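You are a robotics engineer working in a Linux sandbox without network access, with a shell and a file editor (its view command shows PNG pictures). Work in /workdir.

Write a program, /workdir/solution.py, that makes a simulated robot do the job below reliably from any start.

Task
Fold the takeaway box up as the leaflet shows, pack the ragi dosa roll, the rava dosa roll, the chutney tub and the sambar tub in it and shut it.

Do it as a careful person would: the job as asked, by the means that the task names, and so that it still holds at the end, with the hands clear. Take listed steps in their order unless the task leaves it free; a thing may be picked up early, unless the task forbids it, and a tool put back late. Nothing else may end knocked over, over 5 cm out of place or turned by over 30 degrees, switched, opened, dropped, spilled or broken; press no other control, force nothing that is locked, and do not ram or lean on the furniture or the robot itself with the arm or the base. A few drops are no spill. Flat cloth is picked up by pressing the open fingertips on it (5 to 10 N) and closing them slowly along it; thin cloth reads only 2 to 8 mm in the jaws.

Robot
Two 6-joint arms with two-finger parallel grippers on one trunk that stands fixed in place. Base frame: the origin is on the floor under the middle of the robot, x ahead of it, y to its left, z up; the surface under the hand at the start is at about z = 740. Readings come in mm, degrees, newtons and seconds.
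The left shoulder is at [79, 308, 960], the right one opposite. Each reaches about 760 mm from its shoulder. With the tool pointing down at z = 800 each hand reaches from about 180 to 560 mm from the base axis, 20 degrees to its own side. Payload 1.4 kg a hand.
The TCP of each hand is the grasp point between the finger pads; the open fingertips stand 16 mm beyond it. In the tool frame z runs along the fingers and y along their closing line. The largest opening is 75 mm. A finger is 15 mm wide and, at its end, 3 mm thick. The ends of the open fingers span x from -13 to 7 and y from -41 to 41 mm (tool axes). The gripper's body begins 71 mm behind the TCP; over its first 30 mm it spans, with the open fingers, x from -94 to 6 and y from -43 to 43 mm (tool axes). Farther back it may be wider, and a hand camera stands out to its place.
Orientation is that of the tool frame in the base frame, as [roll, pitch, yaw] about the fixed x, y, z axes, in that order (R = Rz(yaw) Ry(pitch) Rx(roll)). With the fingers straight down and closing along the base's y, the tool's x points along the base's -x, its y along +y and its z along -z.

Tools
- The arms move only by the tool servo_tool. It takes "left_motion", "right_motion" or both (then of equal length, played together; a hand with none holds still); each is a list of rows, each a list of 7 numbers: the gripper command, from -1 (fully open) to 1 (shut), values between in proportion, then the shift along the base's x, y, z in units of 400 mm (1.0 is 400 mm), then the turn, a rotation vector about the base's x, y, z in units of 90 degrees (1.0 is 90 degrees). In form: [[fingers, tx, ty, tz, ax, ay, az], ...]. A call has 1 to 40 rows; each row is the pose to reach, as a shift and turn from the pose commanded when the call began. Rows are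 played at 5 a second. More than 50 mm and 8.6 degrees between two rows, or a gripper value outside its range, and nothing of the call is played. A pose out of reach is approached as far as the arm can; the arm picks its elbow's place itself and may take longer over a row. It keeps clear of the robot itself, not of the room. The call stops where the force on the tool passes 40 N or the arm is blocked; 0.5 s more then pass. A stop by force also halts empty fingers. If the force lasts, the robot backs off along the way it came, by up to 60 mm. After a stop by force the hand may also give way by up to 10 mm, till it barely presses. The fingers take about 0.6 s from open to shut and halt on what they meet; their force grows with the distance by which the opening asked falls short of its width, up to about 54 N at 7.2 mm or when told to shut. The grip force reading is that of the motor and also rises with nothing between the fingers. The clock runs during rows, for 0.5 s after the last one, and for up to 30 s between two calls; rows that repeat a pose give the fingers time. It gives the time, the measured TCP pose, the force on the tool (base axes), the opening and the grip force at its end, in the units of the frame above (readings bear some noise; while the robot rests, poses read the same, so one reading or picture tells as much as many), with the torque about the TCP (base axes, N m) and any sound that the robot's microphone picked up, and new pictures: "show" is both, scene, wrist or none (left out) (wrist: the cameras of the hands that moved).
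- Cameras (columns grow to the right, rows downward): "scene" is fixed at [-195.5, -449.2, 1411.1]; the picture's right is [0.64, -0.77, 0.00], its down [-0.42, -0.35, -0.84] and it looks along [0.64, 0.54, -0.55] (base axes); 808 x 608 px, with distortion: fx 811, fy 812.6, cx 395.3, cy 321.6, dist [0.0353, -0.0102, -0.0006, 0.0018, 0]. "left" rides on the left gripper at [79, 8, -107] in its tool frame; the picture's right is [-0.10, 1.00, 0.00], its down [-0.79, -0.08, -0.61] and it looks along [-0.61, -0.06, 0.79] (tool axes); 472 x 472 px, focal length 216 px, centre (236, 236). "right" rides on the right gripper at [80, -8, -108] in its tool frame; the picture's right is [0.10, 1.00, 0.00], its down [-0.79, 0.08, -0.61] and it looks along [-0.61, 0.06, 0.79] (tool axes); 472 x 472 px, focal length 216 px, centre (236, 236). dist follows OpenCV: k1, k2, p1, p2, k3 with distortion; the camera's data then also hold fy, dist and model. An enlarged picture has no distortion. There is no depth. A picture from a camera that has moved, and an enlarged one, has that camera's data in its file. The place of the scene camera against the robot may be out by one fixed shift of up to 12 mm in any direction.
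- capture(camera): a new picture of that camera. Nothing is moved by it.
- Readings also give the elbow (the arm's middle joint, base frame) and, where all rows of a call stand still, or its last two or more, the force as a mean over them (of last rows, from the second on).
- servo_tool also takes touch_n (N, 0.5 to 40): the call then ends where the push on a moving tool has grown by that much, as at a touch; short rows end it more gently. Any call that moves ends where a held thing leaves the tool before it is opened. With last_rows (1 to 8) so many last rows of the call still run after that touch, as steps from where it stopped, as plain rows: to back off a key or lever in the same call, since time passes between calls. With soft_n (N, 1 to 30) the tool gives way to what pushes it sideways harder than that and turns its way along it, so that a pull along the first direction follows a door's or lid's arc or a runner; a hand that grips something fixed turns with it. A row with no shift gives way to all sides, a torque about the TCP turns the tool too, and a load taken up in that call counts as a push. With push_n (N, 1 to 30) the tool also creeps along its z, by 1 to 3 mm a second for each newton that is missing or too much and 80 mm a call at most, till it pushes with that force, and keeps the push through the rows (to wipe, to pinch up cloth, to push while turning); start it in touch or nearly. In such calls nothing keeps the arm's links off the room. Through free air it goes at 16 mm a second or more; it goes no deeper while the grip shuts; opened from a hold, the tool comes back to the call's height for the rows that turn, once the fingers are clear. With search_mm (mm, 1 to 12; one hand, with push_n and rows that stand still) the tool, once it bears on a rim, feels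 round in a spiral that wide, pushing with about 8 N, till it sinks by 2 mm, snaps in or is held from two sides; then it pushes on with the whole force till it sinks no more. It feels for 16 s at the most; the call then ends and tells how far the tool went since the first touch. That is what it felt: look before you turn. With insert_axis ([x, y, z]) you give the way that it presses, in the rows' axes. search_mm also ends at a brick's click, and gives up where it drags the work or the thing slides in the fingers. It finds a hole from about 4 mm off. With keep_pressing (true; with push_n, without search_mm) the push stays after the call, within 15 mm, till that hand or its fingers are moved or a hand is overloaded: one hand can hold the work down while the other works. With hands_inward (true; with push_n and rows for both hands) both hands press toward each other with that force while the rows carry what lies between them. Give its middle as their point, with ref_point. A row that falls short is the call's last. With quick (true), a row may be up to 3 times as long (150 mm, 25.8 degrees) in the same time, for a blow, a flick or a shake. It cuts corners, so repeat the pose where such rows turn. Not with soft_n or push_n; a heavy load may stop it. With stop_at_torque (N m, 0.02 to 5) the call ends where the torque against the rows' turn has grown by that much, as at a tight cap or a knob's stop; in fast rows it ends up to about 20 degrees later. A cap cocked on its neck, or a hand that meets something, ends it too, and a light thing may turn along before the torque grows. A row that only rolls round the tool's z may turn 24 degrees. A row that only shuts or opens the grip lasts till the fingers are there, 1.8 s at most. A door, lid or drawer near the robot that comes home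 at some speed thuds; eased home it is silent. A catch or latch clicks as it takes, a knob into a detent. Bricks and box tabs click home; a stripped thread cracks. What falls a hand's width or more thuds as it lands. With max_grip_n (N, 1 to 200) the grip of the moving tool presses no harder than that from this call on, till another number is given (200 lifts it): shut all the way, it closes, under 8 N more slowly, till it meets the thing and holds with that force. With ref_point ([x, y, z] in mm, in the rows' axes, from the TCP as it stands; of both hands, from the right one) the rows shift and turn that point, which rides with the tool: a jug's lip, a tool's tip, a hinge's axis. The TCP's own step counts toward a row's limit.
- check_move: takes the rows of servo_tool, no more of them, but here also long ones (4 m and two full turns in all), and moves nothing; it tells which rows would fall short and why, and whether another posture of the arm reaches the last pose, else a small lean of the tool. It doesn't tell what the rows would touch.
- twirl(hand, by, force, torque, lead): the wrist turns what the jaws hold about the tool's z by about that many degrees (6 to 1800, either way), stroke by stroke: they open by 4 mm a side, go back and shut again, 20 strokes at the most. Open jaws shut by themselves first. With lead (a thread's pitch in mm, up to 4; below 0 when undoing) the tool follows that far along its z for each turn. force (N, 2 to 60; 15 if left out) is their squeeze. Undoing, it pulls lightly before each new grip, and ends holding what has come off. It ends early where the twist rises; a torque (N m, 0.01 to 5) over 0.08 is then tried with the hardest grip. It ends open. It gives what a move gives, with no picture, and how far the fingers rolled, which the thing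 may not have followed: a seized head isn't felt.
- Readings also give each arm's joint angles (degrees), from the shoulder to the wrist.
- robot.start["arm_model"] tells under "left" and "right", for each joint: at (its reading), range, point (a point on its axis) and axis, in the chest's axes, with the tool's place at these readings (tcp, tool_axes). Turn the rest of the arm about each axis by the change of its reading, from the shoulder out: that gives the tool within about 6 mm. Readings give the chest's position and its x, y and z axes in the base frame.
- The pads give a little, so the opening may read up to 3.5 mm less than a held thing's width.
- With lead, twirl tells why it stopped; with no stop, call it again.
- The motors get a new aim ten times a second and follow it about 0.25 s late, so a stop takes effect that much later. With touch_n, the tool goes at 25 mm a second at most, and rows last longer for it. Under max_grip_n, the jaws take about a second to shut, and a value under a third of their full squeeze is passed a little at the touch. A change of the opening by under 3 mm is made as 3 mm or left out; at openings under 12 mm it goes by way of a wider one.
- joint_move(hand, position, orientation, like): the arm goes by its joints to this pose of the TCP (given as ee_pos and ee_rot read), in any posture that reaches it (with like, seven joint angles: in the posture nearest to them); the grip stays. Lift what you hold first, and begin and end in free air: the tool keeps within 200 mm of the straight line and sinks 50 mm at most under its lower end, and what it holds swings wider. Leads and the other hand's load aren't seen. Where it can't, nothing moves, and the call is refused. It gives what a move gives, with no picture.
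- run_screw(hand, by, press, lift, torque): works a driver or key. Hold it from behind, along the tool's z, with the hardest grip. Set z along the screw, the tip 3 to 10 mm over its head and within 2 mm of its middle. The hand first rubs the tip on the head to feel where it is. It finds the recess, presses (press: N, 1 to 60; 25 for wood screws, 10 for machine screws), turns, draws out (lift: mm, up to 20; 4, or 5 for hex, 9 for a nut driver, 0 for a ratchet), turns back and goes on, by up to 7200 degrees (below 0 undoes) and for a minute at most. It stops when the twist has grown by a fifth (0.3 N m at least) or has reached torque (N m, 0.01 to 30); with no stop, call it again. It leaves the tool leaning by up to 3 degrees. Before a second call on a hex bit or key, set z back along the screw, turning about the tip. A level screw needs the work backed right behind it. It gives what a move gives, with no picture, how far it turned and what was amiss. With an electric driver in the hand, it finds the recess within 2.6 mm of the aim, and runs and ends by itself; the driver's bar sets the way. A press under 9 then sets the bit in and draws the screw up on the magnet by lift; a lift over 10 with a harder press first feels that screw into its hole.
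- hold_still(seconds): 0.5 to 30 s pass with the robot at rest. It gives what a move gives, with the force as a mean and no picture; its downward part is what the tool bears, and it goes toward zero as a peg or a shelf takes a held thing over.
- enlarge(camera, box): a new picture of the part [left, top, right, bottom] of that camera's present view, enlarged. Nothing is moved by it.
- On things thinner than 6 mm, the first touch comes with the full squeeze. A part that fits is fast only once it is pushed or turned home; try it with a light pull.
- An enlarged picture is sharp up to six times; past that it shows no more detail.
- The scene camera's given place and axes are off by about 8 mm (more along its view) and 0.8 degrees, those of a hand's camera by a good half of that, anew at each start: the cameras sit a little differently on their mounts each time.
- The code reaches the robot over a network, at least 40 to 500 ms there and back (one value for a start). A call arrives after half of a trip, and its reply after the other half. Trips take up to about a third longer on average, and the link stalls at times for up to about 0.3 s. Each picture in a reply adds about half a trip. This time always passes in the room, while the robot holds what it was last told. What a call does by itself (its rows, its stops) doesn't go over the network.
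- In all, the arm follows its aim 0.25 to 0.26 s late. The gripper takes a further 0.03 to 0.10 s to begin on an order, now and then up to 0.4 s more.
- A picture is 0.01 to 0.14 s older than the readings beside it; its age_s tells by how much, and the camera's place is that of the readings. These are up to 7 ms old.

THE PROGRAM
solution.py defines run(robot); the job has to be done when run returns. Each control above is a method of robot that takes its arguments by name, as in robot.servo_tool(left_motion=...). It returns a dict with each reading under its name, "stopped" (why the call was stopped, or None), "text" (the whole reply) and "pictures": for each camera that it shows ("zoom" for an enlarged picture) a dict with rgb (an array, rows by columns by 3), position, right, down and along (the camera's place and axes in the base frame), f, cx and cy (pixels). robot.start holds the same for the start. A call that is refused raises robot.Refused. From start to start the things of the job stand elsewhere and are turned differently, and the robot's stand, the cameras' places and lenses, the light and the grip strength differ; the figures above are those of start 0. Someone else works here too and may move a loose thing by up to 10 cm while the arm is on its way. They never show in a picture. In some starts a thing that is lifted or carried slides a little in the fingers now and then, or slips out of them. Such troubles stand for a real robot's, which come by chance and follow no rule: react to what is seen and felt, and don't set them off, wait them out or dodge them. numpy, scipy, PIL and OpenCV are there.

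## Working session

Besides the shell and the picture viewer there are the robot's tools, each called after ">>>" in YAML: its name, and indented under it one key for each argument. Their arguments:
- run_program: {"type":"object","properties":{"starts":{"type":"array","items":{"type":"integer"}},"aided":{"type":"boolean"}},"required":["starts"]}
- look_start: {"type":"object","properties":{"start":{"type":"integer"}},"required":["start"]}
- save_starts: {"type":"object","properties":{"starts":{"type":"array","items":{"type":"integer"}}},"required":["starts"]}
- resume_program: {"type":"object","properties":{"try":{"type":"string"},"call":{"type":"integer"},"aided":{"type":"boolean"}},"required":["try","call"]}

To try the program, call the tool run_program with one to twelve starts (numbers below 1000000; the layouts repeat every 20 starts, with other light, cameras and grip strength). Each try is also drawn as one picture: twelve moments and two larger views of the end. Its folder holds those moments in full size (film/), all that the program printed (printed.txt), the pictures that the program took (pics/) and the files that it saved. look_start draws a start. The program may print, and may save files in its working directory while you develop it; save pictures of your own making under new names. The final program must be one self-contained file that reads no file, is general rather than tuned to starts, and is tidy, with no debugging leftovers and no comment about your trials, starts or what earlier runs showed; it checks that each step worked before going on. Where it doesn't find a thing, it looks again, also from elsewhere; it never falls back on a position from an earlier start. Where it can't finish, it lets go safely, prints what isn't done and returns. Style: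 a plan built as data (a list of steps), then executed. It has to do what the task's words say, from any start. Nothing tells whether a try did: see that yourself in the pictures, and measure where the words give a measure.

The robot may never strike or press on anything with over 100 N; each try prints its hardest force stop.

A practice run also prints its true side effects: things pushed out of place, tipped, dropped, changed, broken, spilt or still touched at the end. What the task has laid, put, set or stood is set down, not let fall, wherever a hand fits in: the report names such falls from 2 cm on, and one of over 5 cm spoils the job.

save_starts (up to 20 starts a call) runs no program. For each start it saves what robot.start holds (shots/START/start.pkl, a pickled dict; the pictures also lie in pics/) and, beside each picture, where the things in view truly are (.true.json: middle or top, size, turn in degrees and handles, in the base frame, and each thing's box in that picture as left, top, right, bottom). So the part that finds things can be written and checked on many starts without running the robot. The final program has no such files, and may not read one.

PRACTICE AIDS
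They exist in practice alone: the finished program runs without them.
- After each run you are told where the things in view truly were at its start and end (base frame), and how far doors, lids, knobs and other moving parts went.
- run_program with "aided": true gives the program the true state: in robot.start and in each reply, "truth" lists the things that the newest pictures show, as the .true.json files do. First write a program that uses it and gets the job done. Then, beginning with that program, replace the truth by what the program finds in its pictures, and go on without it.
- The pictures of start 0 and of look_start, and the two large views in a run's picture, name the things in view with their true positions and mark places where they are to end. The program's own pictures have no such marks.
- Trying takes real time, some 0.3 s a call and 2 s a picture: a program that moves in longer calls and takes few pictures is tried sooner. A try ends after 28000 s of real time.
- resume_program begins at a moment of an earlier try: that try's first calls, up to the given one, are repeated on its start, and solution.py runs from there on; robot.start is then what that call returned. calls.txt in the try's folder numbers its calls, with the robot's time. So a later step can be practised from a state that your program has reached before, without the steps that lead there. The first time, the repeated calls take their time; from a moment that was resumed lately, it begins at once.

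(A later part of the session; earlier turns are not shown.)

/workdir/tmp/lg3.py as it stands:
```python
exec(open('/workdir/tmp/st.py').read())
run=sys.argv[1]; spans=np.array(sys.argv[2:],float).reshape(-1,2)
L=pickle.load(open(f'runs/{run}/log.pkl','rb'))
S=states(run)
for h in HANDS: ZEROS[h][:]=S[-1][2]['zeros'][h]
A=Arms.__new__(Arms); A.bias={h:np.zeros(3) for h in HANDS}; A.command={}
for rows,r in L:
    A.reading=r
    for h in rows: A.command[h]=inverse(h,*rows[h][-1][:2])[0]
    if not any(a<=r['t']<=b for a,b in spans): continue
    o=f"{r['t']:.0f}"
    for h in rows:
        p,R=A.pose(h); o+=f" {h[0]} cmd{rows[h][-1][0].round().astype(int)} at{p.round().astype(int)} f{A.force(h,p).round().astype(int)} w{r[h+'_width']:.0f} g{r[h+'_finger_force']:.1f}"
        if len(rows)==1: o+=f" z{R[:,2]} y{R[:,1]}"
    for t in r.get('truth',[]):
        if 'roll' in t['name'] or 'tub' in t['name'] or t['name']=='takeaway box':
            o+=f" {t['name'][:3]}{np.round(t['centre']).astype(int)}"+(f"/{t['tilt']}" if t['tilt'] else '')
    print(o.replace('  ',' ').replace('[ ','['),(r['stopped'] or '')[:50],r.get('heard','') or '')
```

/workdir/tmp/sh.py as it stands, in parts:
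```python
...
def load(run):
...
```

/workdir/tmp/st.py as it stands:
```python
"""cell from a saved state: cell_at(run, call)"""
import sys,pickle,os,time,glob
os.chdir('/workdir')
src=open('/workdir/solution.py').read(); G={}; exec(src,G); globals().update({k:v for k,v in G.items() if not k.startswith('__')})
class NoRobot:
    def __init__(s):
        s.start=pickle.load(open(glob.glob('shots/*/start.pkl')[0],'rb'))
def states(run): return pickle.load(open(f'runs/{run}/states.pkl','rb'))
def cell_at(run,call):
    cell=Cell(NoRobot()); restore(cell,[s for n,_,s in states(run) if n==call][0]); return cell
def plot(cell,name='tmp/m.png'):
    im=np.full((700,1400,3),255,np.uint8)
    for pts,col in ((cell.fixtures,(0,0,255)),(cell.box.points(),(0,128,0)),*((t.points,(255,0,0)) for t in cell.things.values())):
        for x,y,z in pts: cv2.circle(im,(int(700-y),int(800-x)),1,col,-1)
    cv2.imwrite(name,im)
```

```bash
cd /workdir; python3 tmp/lg3.py 085_start100 750 766 | sed 's/ ra[gv]\[[^a-z]*//g; s/chu\[.*\] *//; s/ y\[[^]]*\]//; s/ w0.*//' | cut -c1-170; echo;  python3 tmp/lg3.py 085_start107 715 762 | sed 's/ ra[gv]\[[^a-z]*//g; s/chu\[.*\] *//; s/ y\[[^]]*\]//; s/ z\[[^]]*\]//' | cut -c1-170; sed -n 155,186p runs/085_start100/detail.txt | cut -c1-170 | tail -22
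```

```text
751 l cmd[414 223 765] at[417 223 771] f[-2 -3 -4]
752 l cmd[414 223 760] at[417 223 766] f[-2 -3 -4]
753 l cmd[414 223 758] at[416 223 763] f[-1 -2 -3]
754 l cmd[414 223 756] at[417 223 761] f[-2 -3 -4]
755 l cmd[414 223 754] at[416 223 759] f[-2 -3 -4]
756 l cmd[414 223 752] at[416 223 756] f[-1 -2 -3]
757 l cmd[414 223 750] at[416 223 753] f[-1 -2 -3]
758 l cmd[414 223 748] at[416 224 752] f[-1 -2 -3]
758 l cmd[414 223 746] at[416 223 749] f[-1 -2 -2]
760 l cmd[414 223 744] at[416 223 749] f[-1 -2 -3]
760 l cmd[414 223 742] at[417 223 746] f[-1 -2 -3]
761 l cmd[414 223 740] at[416 222 746] f[-1 -2 -4]
762 l cmd[414 223 738] at[417 222 746] f[-2 -3 -5]
763 l cmd[414 223 736] at[416 222 746] f[-2 -3 -6]
764 l cmd[414 223 734] at[416 222 746] f[-2 -4 -7]
765 l cmd[416 226 743] at[416 224 746] f[0 1 -1]

716 l cmd[401 286 756] at[401 289 757] f[-1 -2 -2] w0 g43.4 tak[363 56 742]rav[526 -256 756] 
717 l cmd[401 286 754] at[400 289 756] f[-1 -3 -2] w0 g43.8 tak[363 56 742]rav[526 -256 756] 
718 l cmd[401 286 752] at[400 289 753] f[0 -2 -2] w0 g43.7 tak[363 56 742]rav[526 -256 756] 
719 l cmd[401 286 750] at[400 289 750] f[0 -2 -1] w0 g43.8 tak[363 56 742]rav[526 -256 756] 
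720 l cmd[401 286 748] at[400 289 749] f[0 -2 -2] w0 g43.7 tak[363 56 742]rav[526 -256 756] 
721 l cmd[401 286 746] at[401 288 747] f[0 -2 -2] w0 g43.7 tak[363 56 742]rav[526 -256 756] 
722 l cmd[401 286 744] at[401 289 745] f[0 -2 -2] w0 g44.2 tak[363 56 742]rav[526 -256 756] 
723 l cmd[401 286 742] at[401 289 744] f[0 -2 -2] w0 g43.9 tak[363 56 742]rav[526 -256 756] 
724 l cmd[401 286 740] at[401 288 744] f[-1 -3 -3] w0 g44.0 tak[363 56 742]rav[526 -256 756] 
725 l cmd[401 286 738] at[401 288 744] f[-1 -4 -5] w0 g43.6 tak[363 56 742]rav[526 -256 756] 
726 l cmd[401 286 736] at[401 288 744] f[-1 -5 -6] w0 g43.8 tak[363 56 742]rav[526 -256 756] 
727 l cmd[402 289 743] at[400 290 746] f[0 -2 -2] w0 g43.4 tak[363 56 742]rav[526 -256 756] 
731 r cmd[259 66 834] at[258 65 835] f[0 -1 -1] w44 g0.1 tak[363 56 742]rav[526 -256 756] 
733 r cmd[264 67 769] at[262 66 769] f[0 0 0] w44 g0.0 tak[363 56 742]rav[526 -256 756] 
734 r cmd[264 67 769] at[263 66 769] f[0 0 0] w2 g56.6 tak[362 57 741]rav[526 -256 756] 
736 r cmd[264 67 807] at[261 65 806] f[0 0 1] w2 g57.1 tak[361 57 767]/8rav[526 -256 756] 
738 l cmd[394 251 744] at[400 274 746] f[-3 -18 -15] w0 g0.1 tak[361 57 767]/8rav[526 -256 756] stopped in row 3 (left hand): the force on the too 
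739 r cmd[261 65 806] at[260 63 804] f[0 0 3] w28 g0.1 tak[360 58 742]rav[526 -256 756] 
741 r cmd[260 62 881] at[259 59 878] f[0 0 4] w28 g0.1 tak[360 58 742]rav[526 -256 756] 
743 l cmd[397 270 746] at[399 271 744] f[0 0 1] w0 g0.0 tak[360 58 742]rav[526 -256 756] 
744 l cmd[408 326 795] at[411 328 793] f[-1 -1 0] w0 g0.1 tak[360 58 742]rav[526 -256 756] 
747 l cmd[290 400 900] at[291 401 899] f[0 0 2] w0 g0.1 tak[360 58 742]rav[526 -256 756] 
750 r cmd[290 -400 900] at[289 -398 902] f[0 0 -4] w28 g0.0 tak[360 58 742]rav[526 -256 756] 
753 l cmd[318 50 986] at[317 53 986] f[0 -1 -2] w75 g0.0 tak[360 58 742]rav[526 -256 756] 
757 l cmd[290 400 900] at[290 397 900] f[0 1 0] w75 g0.0 tak[360 58 742]rav[526 -256 756] 
759 r cmd[320 -100 984] at[321 -104 983] f[-1 1 -1] w74 g0.0 tak[360 58 742]rav[526 -256 756] 
[362 t=669]    lane -136,9 F1,-1 lfe=84 ls=91 rfe=89 rs=89
[363 t=670]    lane -137,7 F2,-1 lfe=84 ls=91 rfe=89 rs=89
[364 t=671]    lane -136,5 F1,-1 lfe=84 ls=91 rfe=89 rs=89
[365 t=672]    lane -136,4 F2,-2 lfe=84 ls=91 rfe=89 rs=89
[366 t=673]    lane -135,4 F2,-2 lfe=84 ls=91 rfe=89 rs=89
[367 t=674]    lane -135,4 F3,-4 lfe=84 ls=91 rfe=89 rs=89
[368 t=675]    lane -135,4 F3,-5 lfe=84 ls=91 rfe=89 rs=89
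[369 t=676]    lane -138,4 F1,1 lfe=84 ls=91 rfe=89 rs=89
[371 t=679] confirm [352.   3. 160.] [-2.  -4.6 -0.9] [0.78] [ 0.2 -0.2 -0.   0.3 -0.  -0.2] rs=90 rfe=87 rbe=90 ls=91 llw=-5 lfe=83 lbe=89
[375 t=685]    lane -100,2 F-0,2 lbe=88 lfe=84 ls=84 rbe=89 rfe=89 rs=89
[380 t=693] confirm [350.   3. 160.] [-1.9 -6.3 -1.3] [0.71] [-0.7  0.1  0.   0.2  0.1 -4. ] rs=90 rfe=87 rbe=90 ls=91 llw=-5 lfe=83 lbe=89
[384 t=700]    lane -98,13 F5,2 fw=8 iw=7 lbe=88 lfe=84 ls=89 rbe=89 rfe=89 rs=89 wt=7
[385 t=700]    lane -86,21 F6,2 fw=11 iw=12 lbe=88 lfe=84 ls=89 rbe=89 rfe=89 rs=89 wt=13
[386 t=701]    lane -67,24 F3,2 fw=14 iw=16 lbe=88 lfe=84 ls=89 rbe=89 rfe=89 rs=89 wt=23
[387 t=702]    lane -62,18 F6,-1 fw=13 iw=17 lbe=88 lfe=84 ls=89 rbe=89 rfe=89 rs=89 wt=26
[388 t=704]    lane -55,11 F9,-1 fw=13 iw=18 lbe=88 lfe=84 ls=89 rbe=89 rfe=89 rs=89 wt=30
[389 t=704]    lane -53,11 F14,-2 fw=13 iw=16 lbe=88 lfe=84 ls=89 rbe=89 rfe=89 rs=89 wt=33
[390 t=706]    lane -59,7 F3,-0 fw=12 iw=15 lbe=88 lfe=84 ls=89 rbe=89 rfe=89 rs=89 wt=28
[410 t=746] survey [353.  -1. 159.] [ 0.6 -6.1 -1. ] [0.82, 0.82, 0.83, 0.84] wt=-3(13) iw=23(6) rs=91 rfe=87 rbe=89 ls=90 llw=-5(0) lfe=82 lbe=88
[410 t=746] 746s fw 1 (0)
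[410 t=746] arrange front wall [352.6  -1.1 159. ] 19 None
[412 t=750] confirm [353.  -1. 160.] [ 0.8 -5.7 -0.3] [0.81] [ 0.8  0.2 -0.  -0.  -0.  -1.6] wt=-3(13) iw=22(6) rs=91 rfe=87 rbe=89 ls=90 llw=-5(0) lfe=82 lbe=88
```

```bash
cd /workdir; cat tmp/fronts.py | head -30; python3 tmp/fronts.py runs/085_* runs/084_* | cut -c1-250
```

```text
import sys,re,glob
for f in sys.argv[1:]:
    L=open(f+'/detail.txt').read().split('\n'); cur=None
    for l in L:
        m=re.search(r'arrange front wall (\[.*?\]) (\S+) (.*)',l)
        if m: cur=[f[-2:]]; n=0; continue
        if cur is None: continue
        m=re.search(r'lane (-?\d+),(-?\d+) F(-?\d+),(-?\d+)',l)
        if m:
            n+=1
            if n>1 and len(cur)<17 and (int(m.group(1))<-15 or int(m.group(2))<60): cur.append('%s,%s/%s,%s'%m.groups())
        if 'confirm' in l: cur.append('<%s>'%' '.join('%.0f'%float(x) for x in re.findall(r'\[([^]]*)\]',l)[2].split()[:2]))
        m=re.search(r'\d+s fw (-?\d+)',l)
        if m: print('OK ' if int(m.group(1))>80 else 'BAD',*cur); cur=None
BAD 00 <-1 -6> <2 -5> -136,22/1,-1 -136,19/1,-1 -136,18/2,-2 -136,15/1,-1 -136,13/1,-1 -137,11/2,-1 -136,9/1,-1 -137,7/2,-1 -136,5/1,-1 -136,4/2,-2 -135,4/2,-2 -135,4/3,-4 -135,4/3,-5 -138,4/1,1 <-2 -5> <-2 -6>
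BAD 00 <1 -6> -136,24/2,-3 -135,21/1,-2 -136,19/2,-3 -136,17/2,-2 -136,14/1,-2 -136,12/1,-1 -136,10/1,-2 -135,7/1,-1 -135,7/1,-2 -135,4/1,-1 -135,4/1,-3 -134,4/2,-4 -134,4/3,-5 -134,4/3,-6 -136,2/-2,3 <-3 -5>
OK  00 <1 -7> -140,19/2,-1 -139,16/2,-0 -139,15/2,-1 -139,14/2,-1 -139,11/2,-1 -139,9/2,-1 -139,8/2,-1 -139,6/3,-2 -139,4/3,-2 -139,4/3,-3 -137,3/3,-3 -137,4/4,-5 -139,3/0,1 <-3 -6> -94,2/4,-0
OK  01 <-12 -8> -136,20/0,0 -136,19/2,-1 -136,16/2,-1 -136,14/1,-0 -136,12/1,-0 -136,10/0,0 -136,8/1,-1 -136,6/1,-0 -136,4/1,-1 -135,4/2,-1 -135,4/3,-3 -134,4/4,-5 -135,6/-2,2 <-7 -2> -98,3/-1,2 <-2 -0>
OK  04 <6 -6> <3 -6> -135,21/0,-1 -135,20/0,-1 -134,18/0,-1 -134,15/-0,-0 -135,13/0,-0 -135,12/1,-1 -135,10/1,-1 -135,8/0,-1 -135,6/1,-1 -135,4/1,-1 -134,4/1,-2 -134,4/2,-4 -134,4/3,-5 -136,4/-1,2 <-4 1> <-1 -1>
OK  05 <-11 -5> -135,21/0,-0 -136,19/1,-1 -136,18/2,-2 -136,15/2,-1 -136,13/1,-1 -136,11/2,-1 -136,9/1,-1 -136,8/2,-2 -136,6/2,-2 -136,4/2,-2 -135,4/3,-3 -135,4/3,-4 -135,4/4,-6 -138,4/1,1 <-9 -6> <-7 -5>
OK  06 <3 -7> <3 -7> -136,21/2,-2 -135,19/2,-1 -135,17/3,-2 -135,15/3,-2 -135,13/1,-1 -135,11/2,-2 -135,10/2,-2 -135,7/2,-2 -134,6/1,-1 -135,4/3,-2 -134,4/4,-4 -134,4/6,-7 -137,5/-0,1 <6 -3> <5 1>
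BAD 07 <-8 2> <-8 3> -138,22/3,-3 -138,19/3,-2 -138,17/2,-2 -138,16/3,-2 -137,13/2,-1 -138,10/2,-1 -138,9/2,-2 -137,7/2,-2 -137,5/2,-2 -138,4/2,-2 -137,4/3,-3 -137,4/4,-5 -137,4/5,-6 -139,5/1,-0 <-8 3>
OK  07 <-7 2> -137,20/1,-1 -136,18/1,-1 -137,15/1,-0 -137,14/1,-1 -137,12/1,-1 -136,10/1,-1 -137,7/1,-0 -137,6/1,-1 -137,4/1,-1 -136,4/2,-2 -136,4/3,-3 -136,4/3,-5 -135,3/-2,2 <-8 2> -97,3/1,1 <-1 4>
OK  10 <-0 -2> -135,22/1,-1 -136,20/1,-1 -135,19/1,-2 -135,17/1,-1 -135,14/1,-1 -136,12/1,-1 -136,10/1,-1 -135,8/1,-1 -135,6/1,-1 -136,4/1,-1 -136,3/2,-2 -136,3/3,-4 -135,3/3,-5 -137,3/-0,2 <4 2> <4 2>
OK  14 <-1 4> -137,16/-1,2 -138,16/1,1 -138,13/1,1 -138,12/1,0 -138,10/1,1 -138,8/1,0 -138,6/1,1 -138,3/1,1 -138,3/2,-1 -137,3/2,-2 -137,3/3,-3 -136,4/-1,2 <1 10> -100,4/1,1 <2 9>
OK  15 <-0 4> <-3 -1> -135,21/0,-1 -135,18/0,-0 -134,17/-1,0 -135,15/1,-1 -135,13/0,-1 -135,11/0,-1 -135,9/0,-1 -135,8/0,-1 -134,8/1,-2 -134,8/2,-3 -133,8/3,-5 -134,4/-2,2 <-1 6> -98,0/-3,4 <1 7>
BAD 17 <-13 7> -137,18/0,1 -137,16/1,1 -138,15/1,-0 -138,13/2,-1 -138,11/2,-0 -139,10/3,-1 -138,7/2,-0 -139,4/2,-0 -138,3/2,-1 -138,4/3,-2 -137,4/4,-4 -138,4/0,1 <-14 4> -102,2/1,1 <-15 4>
BAD 17 <-13 4> -139,21/4,-3 -139,19/3,-3 -139,18/4,-3 -139,16/4,-3 -138,14/4,-3 -138,12/4,-3 -139,10/4,-4 -139,7/4,-3 -138,4/3,-2 -138,4/4,-4 -138,4/5,-5 -137,5/6,-6 -142,2/3,-0 <-14 4>
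BAD 17 <-13 4> -135,22/1,-1 -135,21/2,-2 -136,20/3,-3 -136,19/4,-4 -136,16/3,-3 -135,15/3,-4 -135,13/3,-3 -135,11/3,-3 -135,10/4,-4 -135,6/3,-3 -136,5/3,-4 -135,5/4,-5 -134,5/4,-6 -134,5/5,-7 -138,2/0,2 <-14 4>
OK  17 <-13 4> -136,20/0,0 -136,18/1,0 -136,14/-0,1 -136,13/0,1 -136,12/1,0 -137,9/1,0 -136,8/1,0 -136,6/1,-0 -135,5/0,0 -135,4/1,-1 -134,4/1,-2 -134,4/2,-3 -134,5/-2,2 <-14 4> -86,4/2,0
OK  18 <-15 6> -137,21/2,-1 -136,19/2,-1 -137,17/2,-2 -136,14/1,-1 -137,13/2,-1 -137,11/2,-1 -137,10/2,-2 -137,7/2,-1 -137,5/2,-2 -137,3/3,-2 -137,3/3,-3 -135,3/3,-4 -135,3/4,-5 -137,4/0,1 <-2 9> <-5 9>
OK  62 <11 -10> <7 -10> -136,21/1,-1 -137,19/2,-1 -136,17/1,-1 -137,16/2,-2 -137,13/2,-2 -137,11/2,-1 -136,9/1,-1 -136,7/1,-1 -136,6/2,-2 -136,3/1,-1 -136,3/2,-2 -135,3/2,-3 -135,3/3,-4 -135,3/4,-5 <5 -6> <10 -9>
OK  71 <-1 -8> -137,18/1,0 -137,16/0,1 -137,14/0,1 -137,12/1,0 -138,9/1,0 -138,8/1,0 -138,6/2,-1 -138,4/1,-0 -138,3/1,-0 -138,1/2,-1 -137,1/2,-2 -137,0/3,-3 -136,3/-2,2 <-3 -7> -100,3/0,1 <-2 -3>
BAD 72 <-6 4> -140,16/2,0 -140,16/3,-1 -139,14/2,-0 -138,11/1,0 -139,10/2,-1 -139,8/3,-1 -139,6/2,-1 -139,4/2,-1 -137,3/1,-0 -138,2/3,-2 -138,2/4,-4 -138,4/1,1 <-20 3> -102,3/2,0 <-5 3>
BAD 72 <-6 6> -135,20/-0,0 -135,18/0,0 -136,15/-0,0 -136,13/-1,1 -135,11/-1,1 -136,10/0,0 -136,7/-0,1 -134,6/-2,1 -134,3/-2,1 -134,3/-1,0 -134,3/0,-1 -133,3/2,-3 -133,6/-3,2 <-18 2>
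OK  72 <-5 5> -136,20/1,-1 -136,19/1,-1 -136,17/1,-1 -136,14/0,0 -135,12/-1,1 -134,9/-2,2 -134,8/-1,1 -135,7/1,-1 -135,5/0,-0 -135,4/1,-1 -135,4/2,-3 -135,4/4,-5 -134,6/-2,1 <-19 2> -90,7/2,-1 <-8 7>
BAD 79 <-19 6> -134,21/-0,0 -134,19/0,-0 -135,17/0,0 -134,15/-0,0 -134,13/-0,0 -134,11/-1,0 -135,9/0,-1 -134,8/0,-0 -134,5/-0,-0 -133,3/-1,0 -133,3/0,-1 -133,3/1,-2 -133,3/2,-4 -133,7/-2,1 <-4 11> <-4 11>
OK  79 <-18 5> -135,21/1,-1 -135,18/0,0 -135,16/1,-0 -135,15/1,-1 -136,13/1,-1 -135,10/0,0 -135,9/0,-0 -134,6/-1,1 -135,5/0,-0 -135,3/0,-0 -135,3/2,-2 -134,3/2,-3 -134,3/3,-4 -136,6/-0,0 <-6 9>
OK  82 <8 -9> <8 -10> -137,20/1,-1 -137,18/2,-1 -137,17/2,-2 -137,15/2,-1 -136,12/1,-0 -136,10/1,-1 -136,9/1,-1 -136,7/1,-1 -136,6/2,-1 -136,4/2,-2 -136,2/2,-1 -136,1/2,-2 -136,1/3,-3 -135,1/3,-4 <6 -7> <8 -8>
BAD 83 <-7 -3> -134,21/0,-0 -134,20/0,-0 -135,17/1,-1 -134,16/0,-0 -134,14/0,-0 -134,11/-0,0 -134,11/1,-1 -135,8/1,-1 -134,6/-0,0 -133,5/0,-1 -134,5/1,-2 -133,5/2,-4 -133,5/-2,3 <-9 1> -97,5/-1,2 <-7 1>
OK  83 <-6 -3> -137,20/1,-1 -137,18/1,-1 -138,16/2,-1 -138,14/2,-1 -138,13/2,-2 -138,10/2,-2 -138,8/2,-2 -137,7/2,-2 -137,5/2,-1 -137,3/2,-2 -137,4/3,-4 -136,4/4,-5 -139,4/1,0 <-8 1> -95,4/3,-1
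BAD 87 <-10 2> <-6 2> -139,25/6,-6 -139,23/5,-5 -138,20/5,-5 -138,18/4,-4 -139,17/5,-5 -138,15/5,-5 -138,13/4,-5 -137,10/3,-4 -138,7/4,-4 -138,5/3,-3 -137,4/4,-4 -136,4/4,-5 -136,4/5,-6 -136,4/6,-7 <-9 2>
OK  87 <-6 2> -136,21/1,-1 -136,19/2,-2 -136,17/1,-1 -136,16/2,-2 -136,13/1,-1 -135,12/1,-1 -135,9/1,-1 -134,7/-0,0 -136,5/1,-1 -135,4/0,-0 -135,3/2,-2 -135,3/2,-3 -135,3/3,-5 -135,4/-1,2 <-9 3> <-0 3>
OK  88 <3 8> <3 6> -134,22/2,-2 -135,20/2,-2 -135,18/2,-2 -135,16/2,-2 -134,14/0,-1 -134,11/-1,0 -134,9/-0,0 -134,7/0,-1 -134,6/1,-1 -134,4/1,-1 -134,3/1,-2 -134,3/3,-4 -134,3/5,-7 -136,5/-1,2 <2 8> <1 7>
OK  89 <-6 4> -138,19/2,-0 -137,17/1,-0 -137,14/1,0 -138,13/2,-0 -138,11/2,-0 -137,10/2,-1 -137,7/2,-1 -137,6/2,-1 -137,3/2,-1 -137,3/4,-3 -136,3/4,-4 -138,3/-1,2 <-7 5> -102,3/2,1 <-3 4>
OK  90 <-1 1> -135,22/1,-2 -136,20/1,-2 -136,18/2,-2 -136,16/2,-2 -137,13/2,-1 -136,12/2,-2 -137,9/2,-2 -137,7/3,-2 -137,7/3,-3 -138,4/3,-3 -138,2/3,-3 -137,2/4,-4 -136,2/4,-5 -141,2/2,0 <1 -0> <1 -0>
OK  93 <5 -2> -136,21/1,-1 -136,18/1,-0 -135,16/0,0 -135,14/-0,0 -135,13/1,-1 -135,10/-0,0 -135,8/0,-0 -135,6/0,-0 -135,6/1,-1 -135,6/2,-3 -135,6/3,-4 -135,5/-2,2 <5 -2> -99,5/-0,1 <7 -1>
OK  96 <5 3> <6 6> -133,23/0,-1 -133,20/0,-0 -133,19/-0,-0 -133,17/-0,-0 -133,15/-0,-0 -132,13/-0,-0 -132,10/-1,0 -133,8/-0,-0 -133,6/-0,-0 -133,5/0,-1 -133,6/1,-2 -133,6/2,-4 -133,7/-1,1 <8 8> <10 5>
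```

```bash
cd /workdir; sed -i 's/if n>1 and len(cur)<17 and (int(m.group(1))<-15 or int(m.group(2))<60)/if -125<int(m.group(1))<-15 and int(m.group(2))<60 and len(cur)<13/' tmp/fronts.py; python3 tmp/fronts.py runs/085_* runs/084_* | sed 's/<[^>]*> //g' | cut -c1-200
```

```text
BAD 00 -100,2/-0,2 -98,13/5,2 -86,21/6,2 -67,24/3,2 -62,18/6,-1 -55,11/9,-1 -53,11/14,-2 -59,7/3,-0
BAD 00 <-3 -5>
OK  00 -94,2/4,-0 -82,14/3,1 -73,20/3,2 -66,15/7,-0 -53,11/8,1 -42,16/7,1 -33,27/4,3 -28,32/1,7 -22,40/3,5
OK  01 -98,3/-1,2 -94,17/5,1 -86,21/7,0 -69,24/5,0 -60,18/7,-2 -52,11/6,1 -44,15/7,1 -32,31/4,2 -27,36/3,3
OK  04 -98,4/-1,2 -96,16/5,1 -87,22/7,0 -67,23/3,2 -63,17/6,-1 -55,12/8,-1 -50,12/12,-1 -34,24/5,3
OK  05 -100,3/1,1 -96,13/4,2 -86,22/6,2 -71,25/7,-1 -63,16/10,-3 -52,14/10,-2 -42,14/7,1 -33,28/3,4 -27,36/2,4
OK  06 -99,5/2,-0 -96,12/4,1 -86,23/8,-0 -69,24/7,-1 -59,18/7,-2 -49,15/6,-1 -47,13/12,-2 -41,22/11,-1
BAD 07 <-8 3>
OK  07 -97,3/1,1 -93,13/4,1 -82,16/10,-1 -56,18/6,-1 -53,13/8,-1 -45,15/9,-2 -32,28/5,1 -26,35/2,3 -19,40/1,4
OK  10 -99,4/-0,1 -96,17/6,-1 -87,20/7,-1 -68,23/4,0 -62,18/7,-3 -51,12/7,-0 -41,17/6,0 -33,28/4,2 -27,34/2,4
OK  14 -100,4/1,1 -95,17/5,-0 -87,20/6,0 -68,22/3,2 -62,17/5,-0 -53,11/6,1 -49,14/11,-1 -30,29/3,3 -26,35/1,5
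OK  15 -98,0/-3,4 -89,23/3,2 -84,24/3,1 -70,22/2,1 -60,17/3,1 -57,14/8,-3 -38,17/5,0 -33,25/0,4
BAD 17 -102,2/1,1 -100,13/7,1 -84,24/7,1 -69,24/6,-0 -61,19/9,-3 -53,12/11,-2 -51,10/14,-2 -58,7/5,-2
BAD 17 <-14 4>
BAD 17 <-14 4>
OK  17 -86,4/2,0 -79,14/2,1 -72,20/2,2 -59,17/2,2 -53,15/5,-1 -50,13/10,-2 -37,22/6,3 -21,37/-1,7 -16,43/1,5
OK  18 -103,2/3,0 -102,11/7,1 -85,22/8,1 -67,25/6,1 -61,18/8,-1 -53,13/9,-1 -44,14/10,0 -31,30/5,2 -26,37/3,3
OK  62 -100,4/1,1 -99,15/6,-1 -89,19/9,-1 -66,24/4,1 -60,18/5,-1 -53,14/7,-2 -49,14/12,-3 -36,24/7,1
OK  71 -100,3/0,1 -94,17/4,0 -86,20/4,1 -77,21/8,-2 -56,19/6,-2 -55,11/8,-2 -45,14/9,-1 -33,28/6,1 -27,35/4,2
BAD 72 -102,3/2,0 -99,14/8,-3 -94,16/14,-3 -102,12/6,-2
BAD 72 <-18 2>
OK  72 -90,7/2,-1 -89,14/6,-2 -77,20/11,-4 -55,20/5,-1 -55,10/8,-1 -38,17/2,2 -34,28/-1,4 -26,38/1,4 -18,44/2,2
BAD 79 -97,8/1,-1 -95,14/3,0 -86,21/4,1 -69,24/3,-0 -59,17/3,-0 -54,13/6,-1 -50,14/13,-5 -54,11/2,0
OK  79 -94,5/2,-1 -87,13/1,2 -71,21/0,3 -60,20/4,-0 -51,15/5,-0 -45,15/8,-1 -35,27/5,0 -26,37/3,1 -20,40/3,2
OK  82 -101,2/1,1 -97,15/5,1 -87,23/8,-0 -67,23/4,1 -61,18/6,-1 -51,13/6,-0 -48,15/10,-2 -33,25/5,1
BAD 83 -97,5/-1,2 -93,17/3,2 -84,23/4,2 -69,23/3,2 -60,18/4,0 -56,12/8,-1 -52,10/13,-1 -55,6/1,1
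OK  83 -95,4/3,-1 -89,12/4,0 -72,20/3,1 -60,16/3,1 -56,12/7,-1 -51,10/11,-1 -44,20/11,2 -20,39/3,4 -19,42/4,2
BAD 87 <-9 2>
OK  87 -97,4/1,1 -97,10/6,1 -75,21/8,-1 -54,21/5,-1 -47,14/2,1 -45,15/4,1 -36,26/2,3 -28,36/1,4 -19,42/3,3
OK  88 -100,1/-1,4 -96,14/6,2 -83,25/7,1 -69,24/6,0 -59,19/7,-2 -54,11/9,-1 -43,15/9,-0 -31,28/1,5
OK  89 -102,3/2,1 -98,12/5,1 -86,23/8,-0 -69,24/5,-0 -62,16/8,-2 -50,14/6,0 -42,16/5,1 -35,27/2,4 -29,33/-0,7
OK  90 -106,2/5,-2 -104,6/8,1 -84,24/9,1 -67,25/6,1 -60,17/7,-1 -52,13/7,0 -48,15/12,-2 -37,24/7,1 -27,36/5,2
OK  93 -99,5/-0,1 -94,16/3,1 -86,22/4,1 -69,23/3,1 -61,17/5,-1 -49,14/4,0 -46,15/7,-1 -34,26/4,2 -27,34/1,4
OK  96 -97,7/0,0 -94,16/4,1 -85,24/5,-0 -67,23/3,1 -62,19/6,-2 -53,13/8,-2 -47,13/10,-2 -28,29/2,3
```

```bash
cd /workdir; cat runs/085_start118/printed.txt | cut -c1-900; grep -n "arrange lid flap" -A7 runs/085_start118/detail.txt | grep -v spot | cut -c1-250; python3 - <<'E'
import pickle
L=pickle.load(open('/workdir/runs/085_start118/log.pkl','rb'))
for rows,r in L:
    if 'out of reach' in r: print(r['t'],r['out of reach'],r['right_joint angles'])
E
```

```text
143s rs 91 (90) | 250s ls 91 (91) | 313s rfe 91 (90) | 373s lbe 79 (79) | 432s lbe 91 (93) | 515s lfe 86 (88) | 570s rbe 36 (35) | 628s rbe 92 (90) | 757s fw 90 (90) | 822s bw 43 (45) | 929s llw 70 (69) | 1017s rlw 75 (77) | lid flap: the box is not where it was
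1080s lf -9 (-13) | lid flap: the right hand fell short
1189s lf 35 (34) | lid flap: the box is not where it was
1293s lf 36 (34) | lid flap: the box is not where it was
1397s lf 37 (34) | Stopped, as it did not come out as it should. Not done: fold the lid's flap; pack the ragi dosa roll; pack the rava dosa roll; pack the chutney tub; pack the sambar tub; lower the lid, wings inside; shut the lid, flap inside
258:[480 t=1017] arrange lid flap [369.2 -12.5 260.9] 17 None
259-[482 t=1022] confirm [371.  -8. 259.] [-11.9  50.6  12.1] [0.06] [ 0.   0.1  0.  -0.2 -0.4 -0.2] fw=93(90) wt=94(88) iw=94 bw=45 l=47(61) lf=-7(-13) rs=92 rlw=75 rfe=87 rbe=89 ls=92 llw=71 lfe=87 lbe=91
260-[497 t=1061] survey [379. -51. 249.] [-4.4  8.1  1.8] [0.73, 0.87, 0.84, 0.86] fw=91 wt=93(88) iw=93 bw=46 l=46 lf=-7(-13) rs=93(89) rlw=79 rfe=87 rbe=89 ls=91 llw=73 lfe=87 lbe=92
261-[503 t=1080] survey [379. -51. 249.] [-4.3  7.7  1.7] [0.77, 0.87, 0.84, 0.86, 0.8, 0.83] fw=91 wt=93(88) iw=93 bw=45 l=46 lf=-9(-13) rs=93(89) rlw=80(77) rfe=87 rbe=89 ls=92 llw=74 lfe=87 lbe=92
--
267:[503 t=1080] arrange lid flap [378.7 -51.3 248.7] 15 None
268-[505 t=1111] confirm [375. -57. 249.] [-7.7  2.1  1.9] [0.79] [ 0.5  0.1  0.   0.3  0.5 -2.2] fw=90 wt=93(88) iw=93 bw=45 l=46 lf=-9 rs=93(89) rlw=80 rfe=87 rbe=89 ls=91 llw=74(69) lfe=87 lbe=92
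269-[510 t=1121] confirm [379. -50. 249.] [-3.9  9.5  1.7] [0.75] [ 0.   0.1  0.1 -0.3 -0.7 -0.1] fw=90 wt=93(88) iw=93 bw=46 l=45 lf=-12 rs=93(89) rlw=80(77) rfe=87 rbe=89 ls=91 llw=74 lfe=87 lbe=92
270-[510 t=1121] confirm [379. -50. 249.] [-3.6  9.4  1.7] [0.75] [ 0.   0.1  0.1 -0.4 -0.7 -0. ] fw=90 wt=93(88) iw=93 bw=45 l=46 lf=-14 rs=93(89) rlw=80(77) rfe=87 rbe=89 ls=91 llw=74 lfe=87 lbe=92
271-[512 t=1126] lid flap right {'bw': 45, 'l': 46, 'lf': 5} {'bw': 43, 'l': 37, 'lf': 101} 11 fw=90 iw=92 lbe=92 lfe=90 ls=90 l=46 lf=4 rfe=90 rlw=77 wt=88
272-[531 t=1171] survey [381. -50. 249.] [-1.9  8.8  2. ] [0.71, 0.68, 0.74, 0.84] fw=89 wt=90 iw=91 bw=39(44) l=51(45) lf=35 rs=93(89) rlw=79 rfe=88 rbe=90 ls=94 llw=75 lfe=88 lbe=93
273-[537 t=1189] survey [380. -52. 249.] [-2.6  7.5  2. ] [0.75, 0.69, 0.73, 0.8, 0.74, 0.81] fw=92 wt=93(88) iw=93 bw=38(44) l=51(45) lf=35 rs=93(89) rlw=77 rfe=88 rbe=89 ls=94 llw=42 lfe=87 lbe=92
274-[537 t=1189] 1189s lf 35 (34)
275:[537 t=1189] arrange lid flap [380.4 -51.5 249. ] 16 [385.  20. 280.]
276-[539 t=1224] confirm [372. -58. 249.] [-10.6   1.4   1.8] [0.76] [ 0.5  0.4  0.1  0.7  0.5 -4.9] fw=92 wt=93(88) iw=93 bw=38 l=51 lf=35 rs=93(89) rlw=77 rfe=88 rbe=89 ls=94(90) llw=42 lfe=87 lbe=92
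277-[547 t=1240] confirm [389.  21. 280.] [-7.8  4.8  1.9] [0.59] [ 0.4 -0.  -0.  -0.4 -0.1 -3.9] fw=92 wt=93(87) iw=93 bw=38(44) l=51(44) lf=35 rs=93 rlw=77 rfe=88 rbe=89 ls=94(90) llw=42(69) lfe=87 lbe=92
278-[560 t=1274] survey [390.  22. 280.] [-7.2  6.4  1.9] [0.78, 0.81, 0.73, 0.77] fw=91 wt=93(87) iw=93 bw=38 l=50 lf=35 rs=92(89) rlw=79 rfe=87 rbe=88 ls=92 llw=43(69) lfe=87 lbe=91
279-[566 t=1293] survey [388.  23. 280.] [-8.7  6.5  2. ] [0.77, 0.83, 0.78, 0.82, 0.81, 0.82] fw=92 wt=93(87) iw=93 bw=40 l=48 lf=36 rs=93(89) rlw=81 rfe=87 rbe=88 ls=92 llw=70 lfe=87 lbe=90
--
285:[566 t=1293] arrange lid flap [388.3  22.5 280. ] 21 [345. -20. 290.]
286-[568 t=1326] confirm [384.  13. 280.] [-12.7  -2.6   1.6] [0.75] [ 0.1  0.1  0.1  0.4  0.8 -1.1] fw=92 wt=93(87) iw=93 bw=40 l=48 lf=36 rs=92(89) rlw=81(77) rfe=87 rbe=88 ls=92 llw=70 lfe=87 lbe=90
287-[577 t=1345] confirm [349. -10. 290.] [-10.1   5.9   1.9] [0.35] [-0.2  0.2 -0.1 -0.3 -0.9 -1.4] fw=92 wt=93(86) iw=93 bw=40(44) l=48 lf=36 rs=92(89) rlw=81 rfe=87 rbe=88 ls=92 llw=70 lfe=87 lbe=90
288-[590 t=1379] survey [354. -10. 290.] [-5.2  5.8  2.3] [0.61, 0.8, 0.81, 0.88] fw=93(90) wt=93(86) iw=93 bw=39 l=49 lf=37 rs=92 rlw=81(77) rfe=87 rbe=88 ls=93 llw=71 lfe=87 lbe=90
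289-[596 t=1397] survey [353.  -9. 290.] [-6.2  6.8  2.3] [0.6, 0.81, 0.81, 0.88, 0.74, 0.81] fw=93(90) wt=93(86) iw=93 bw=40 l=48 lf=37 rs=92 rlw=81(77) rfe=87 rbe=88 ls=93(90) llw=72(69) lfe=88 lbe=89
```

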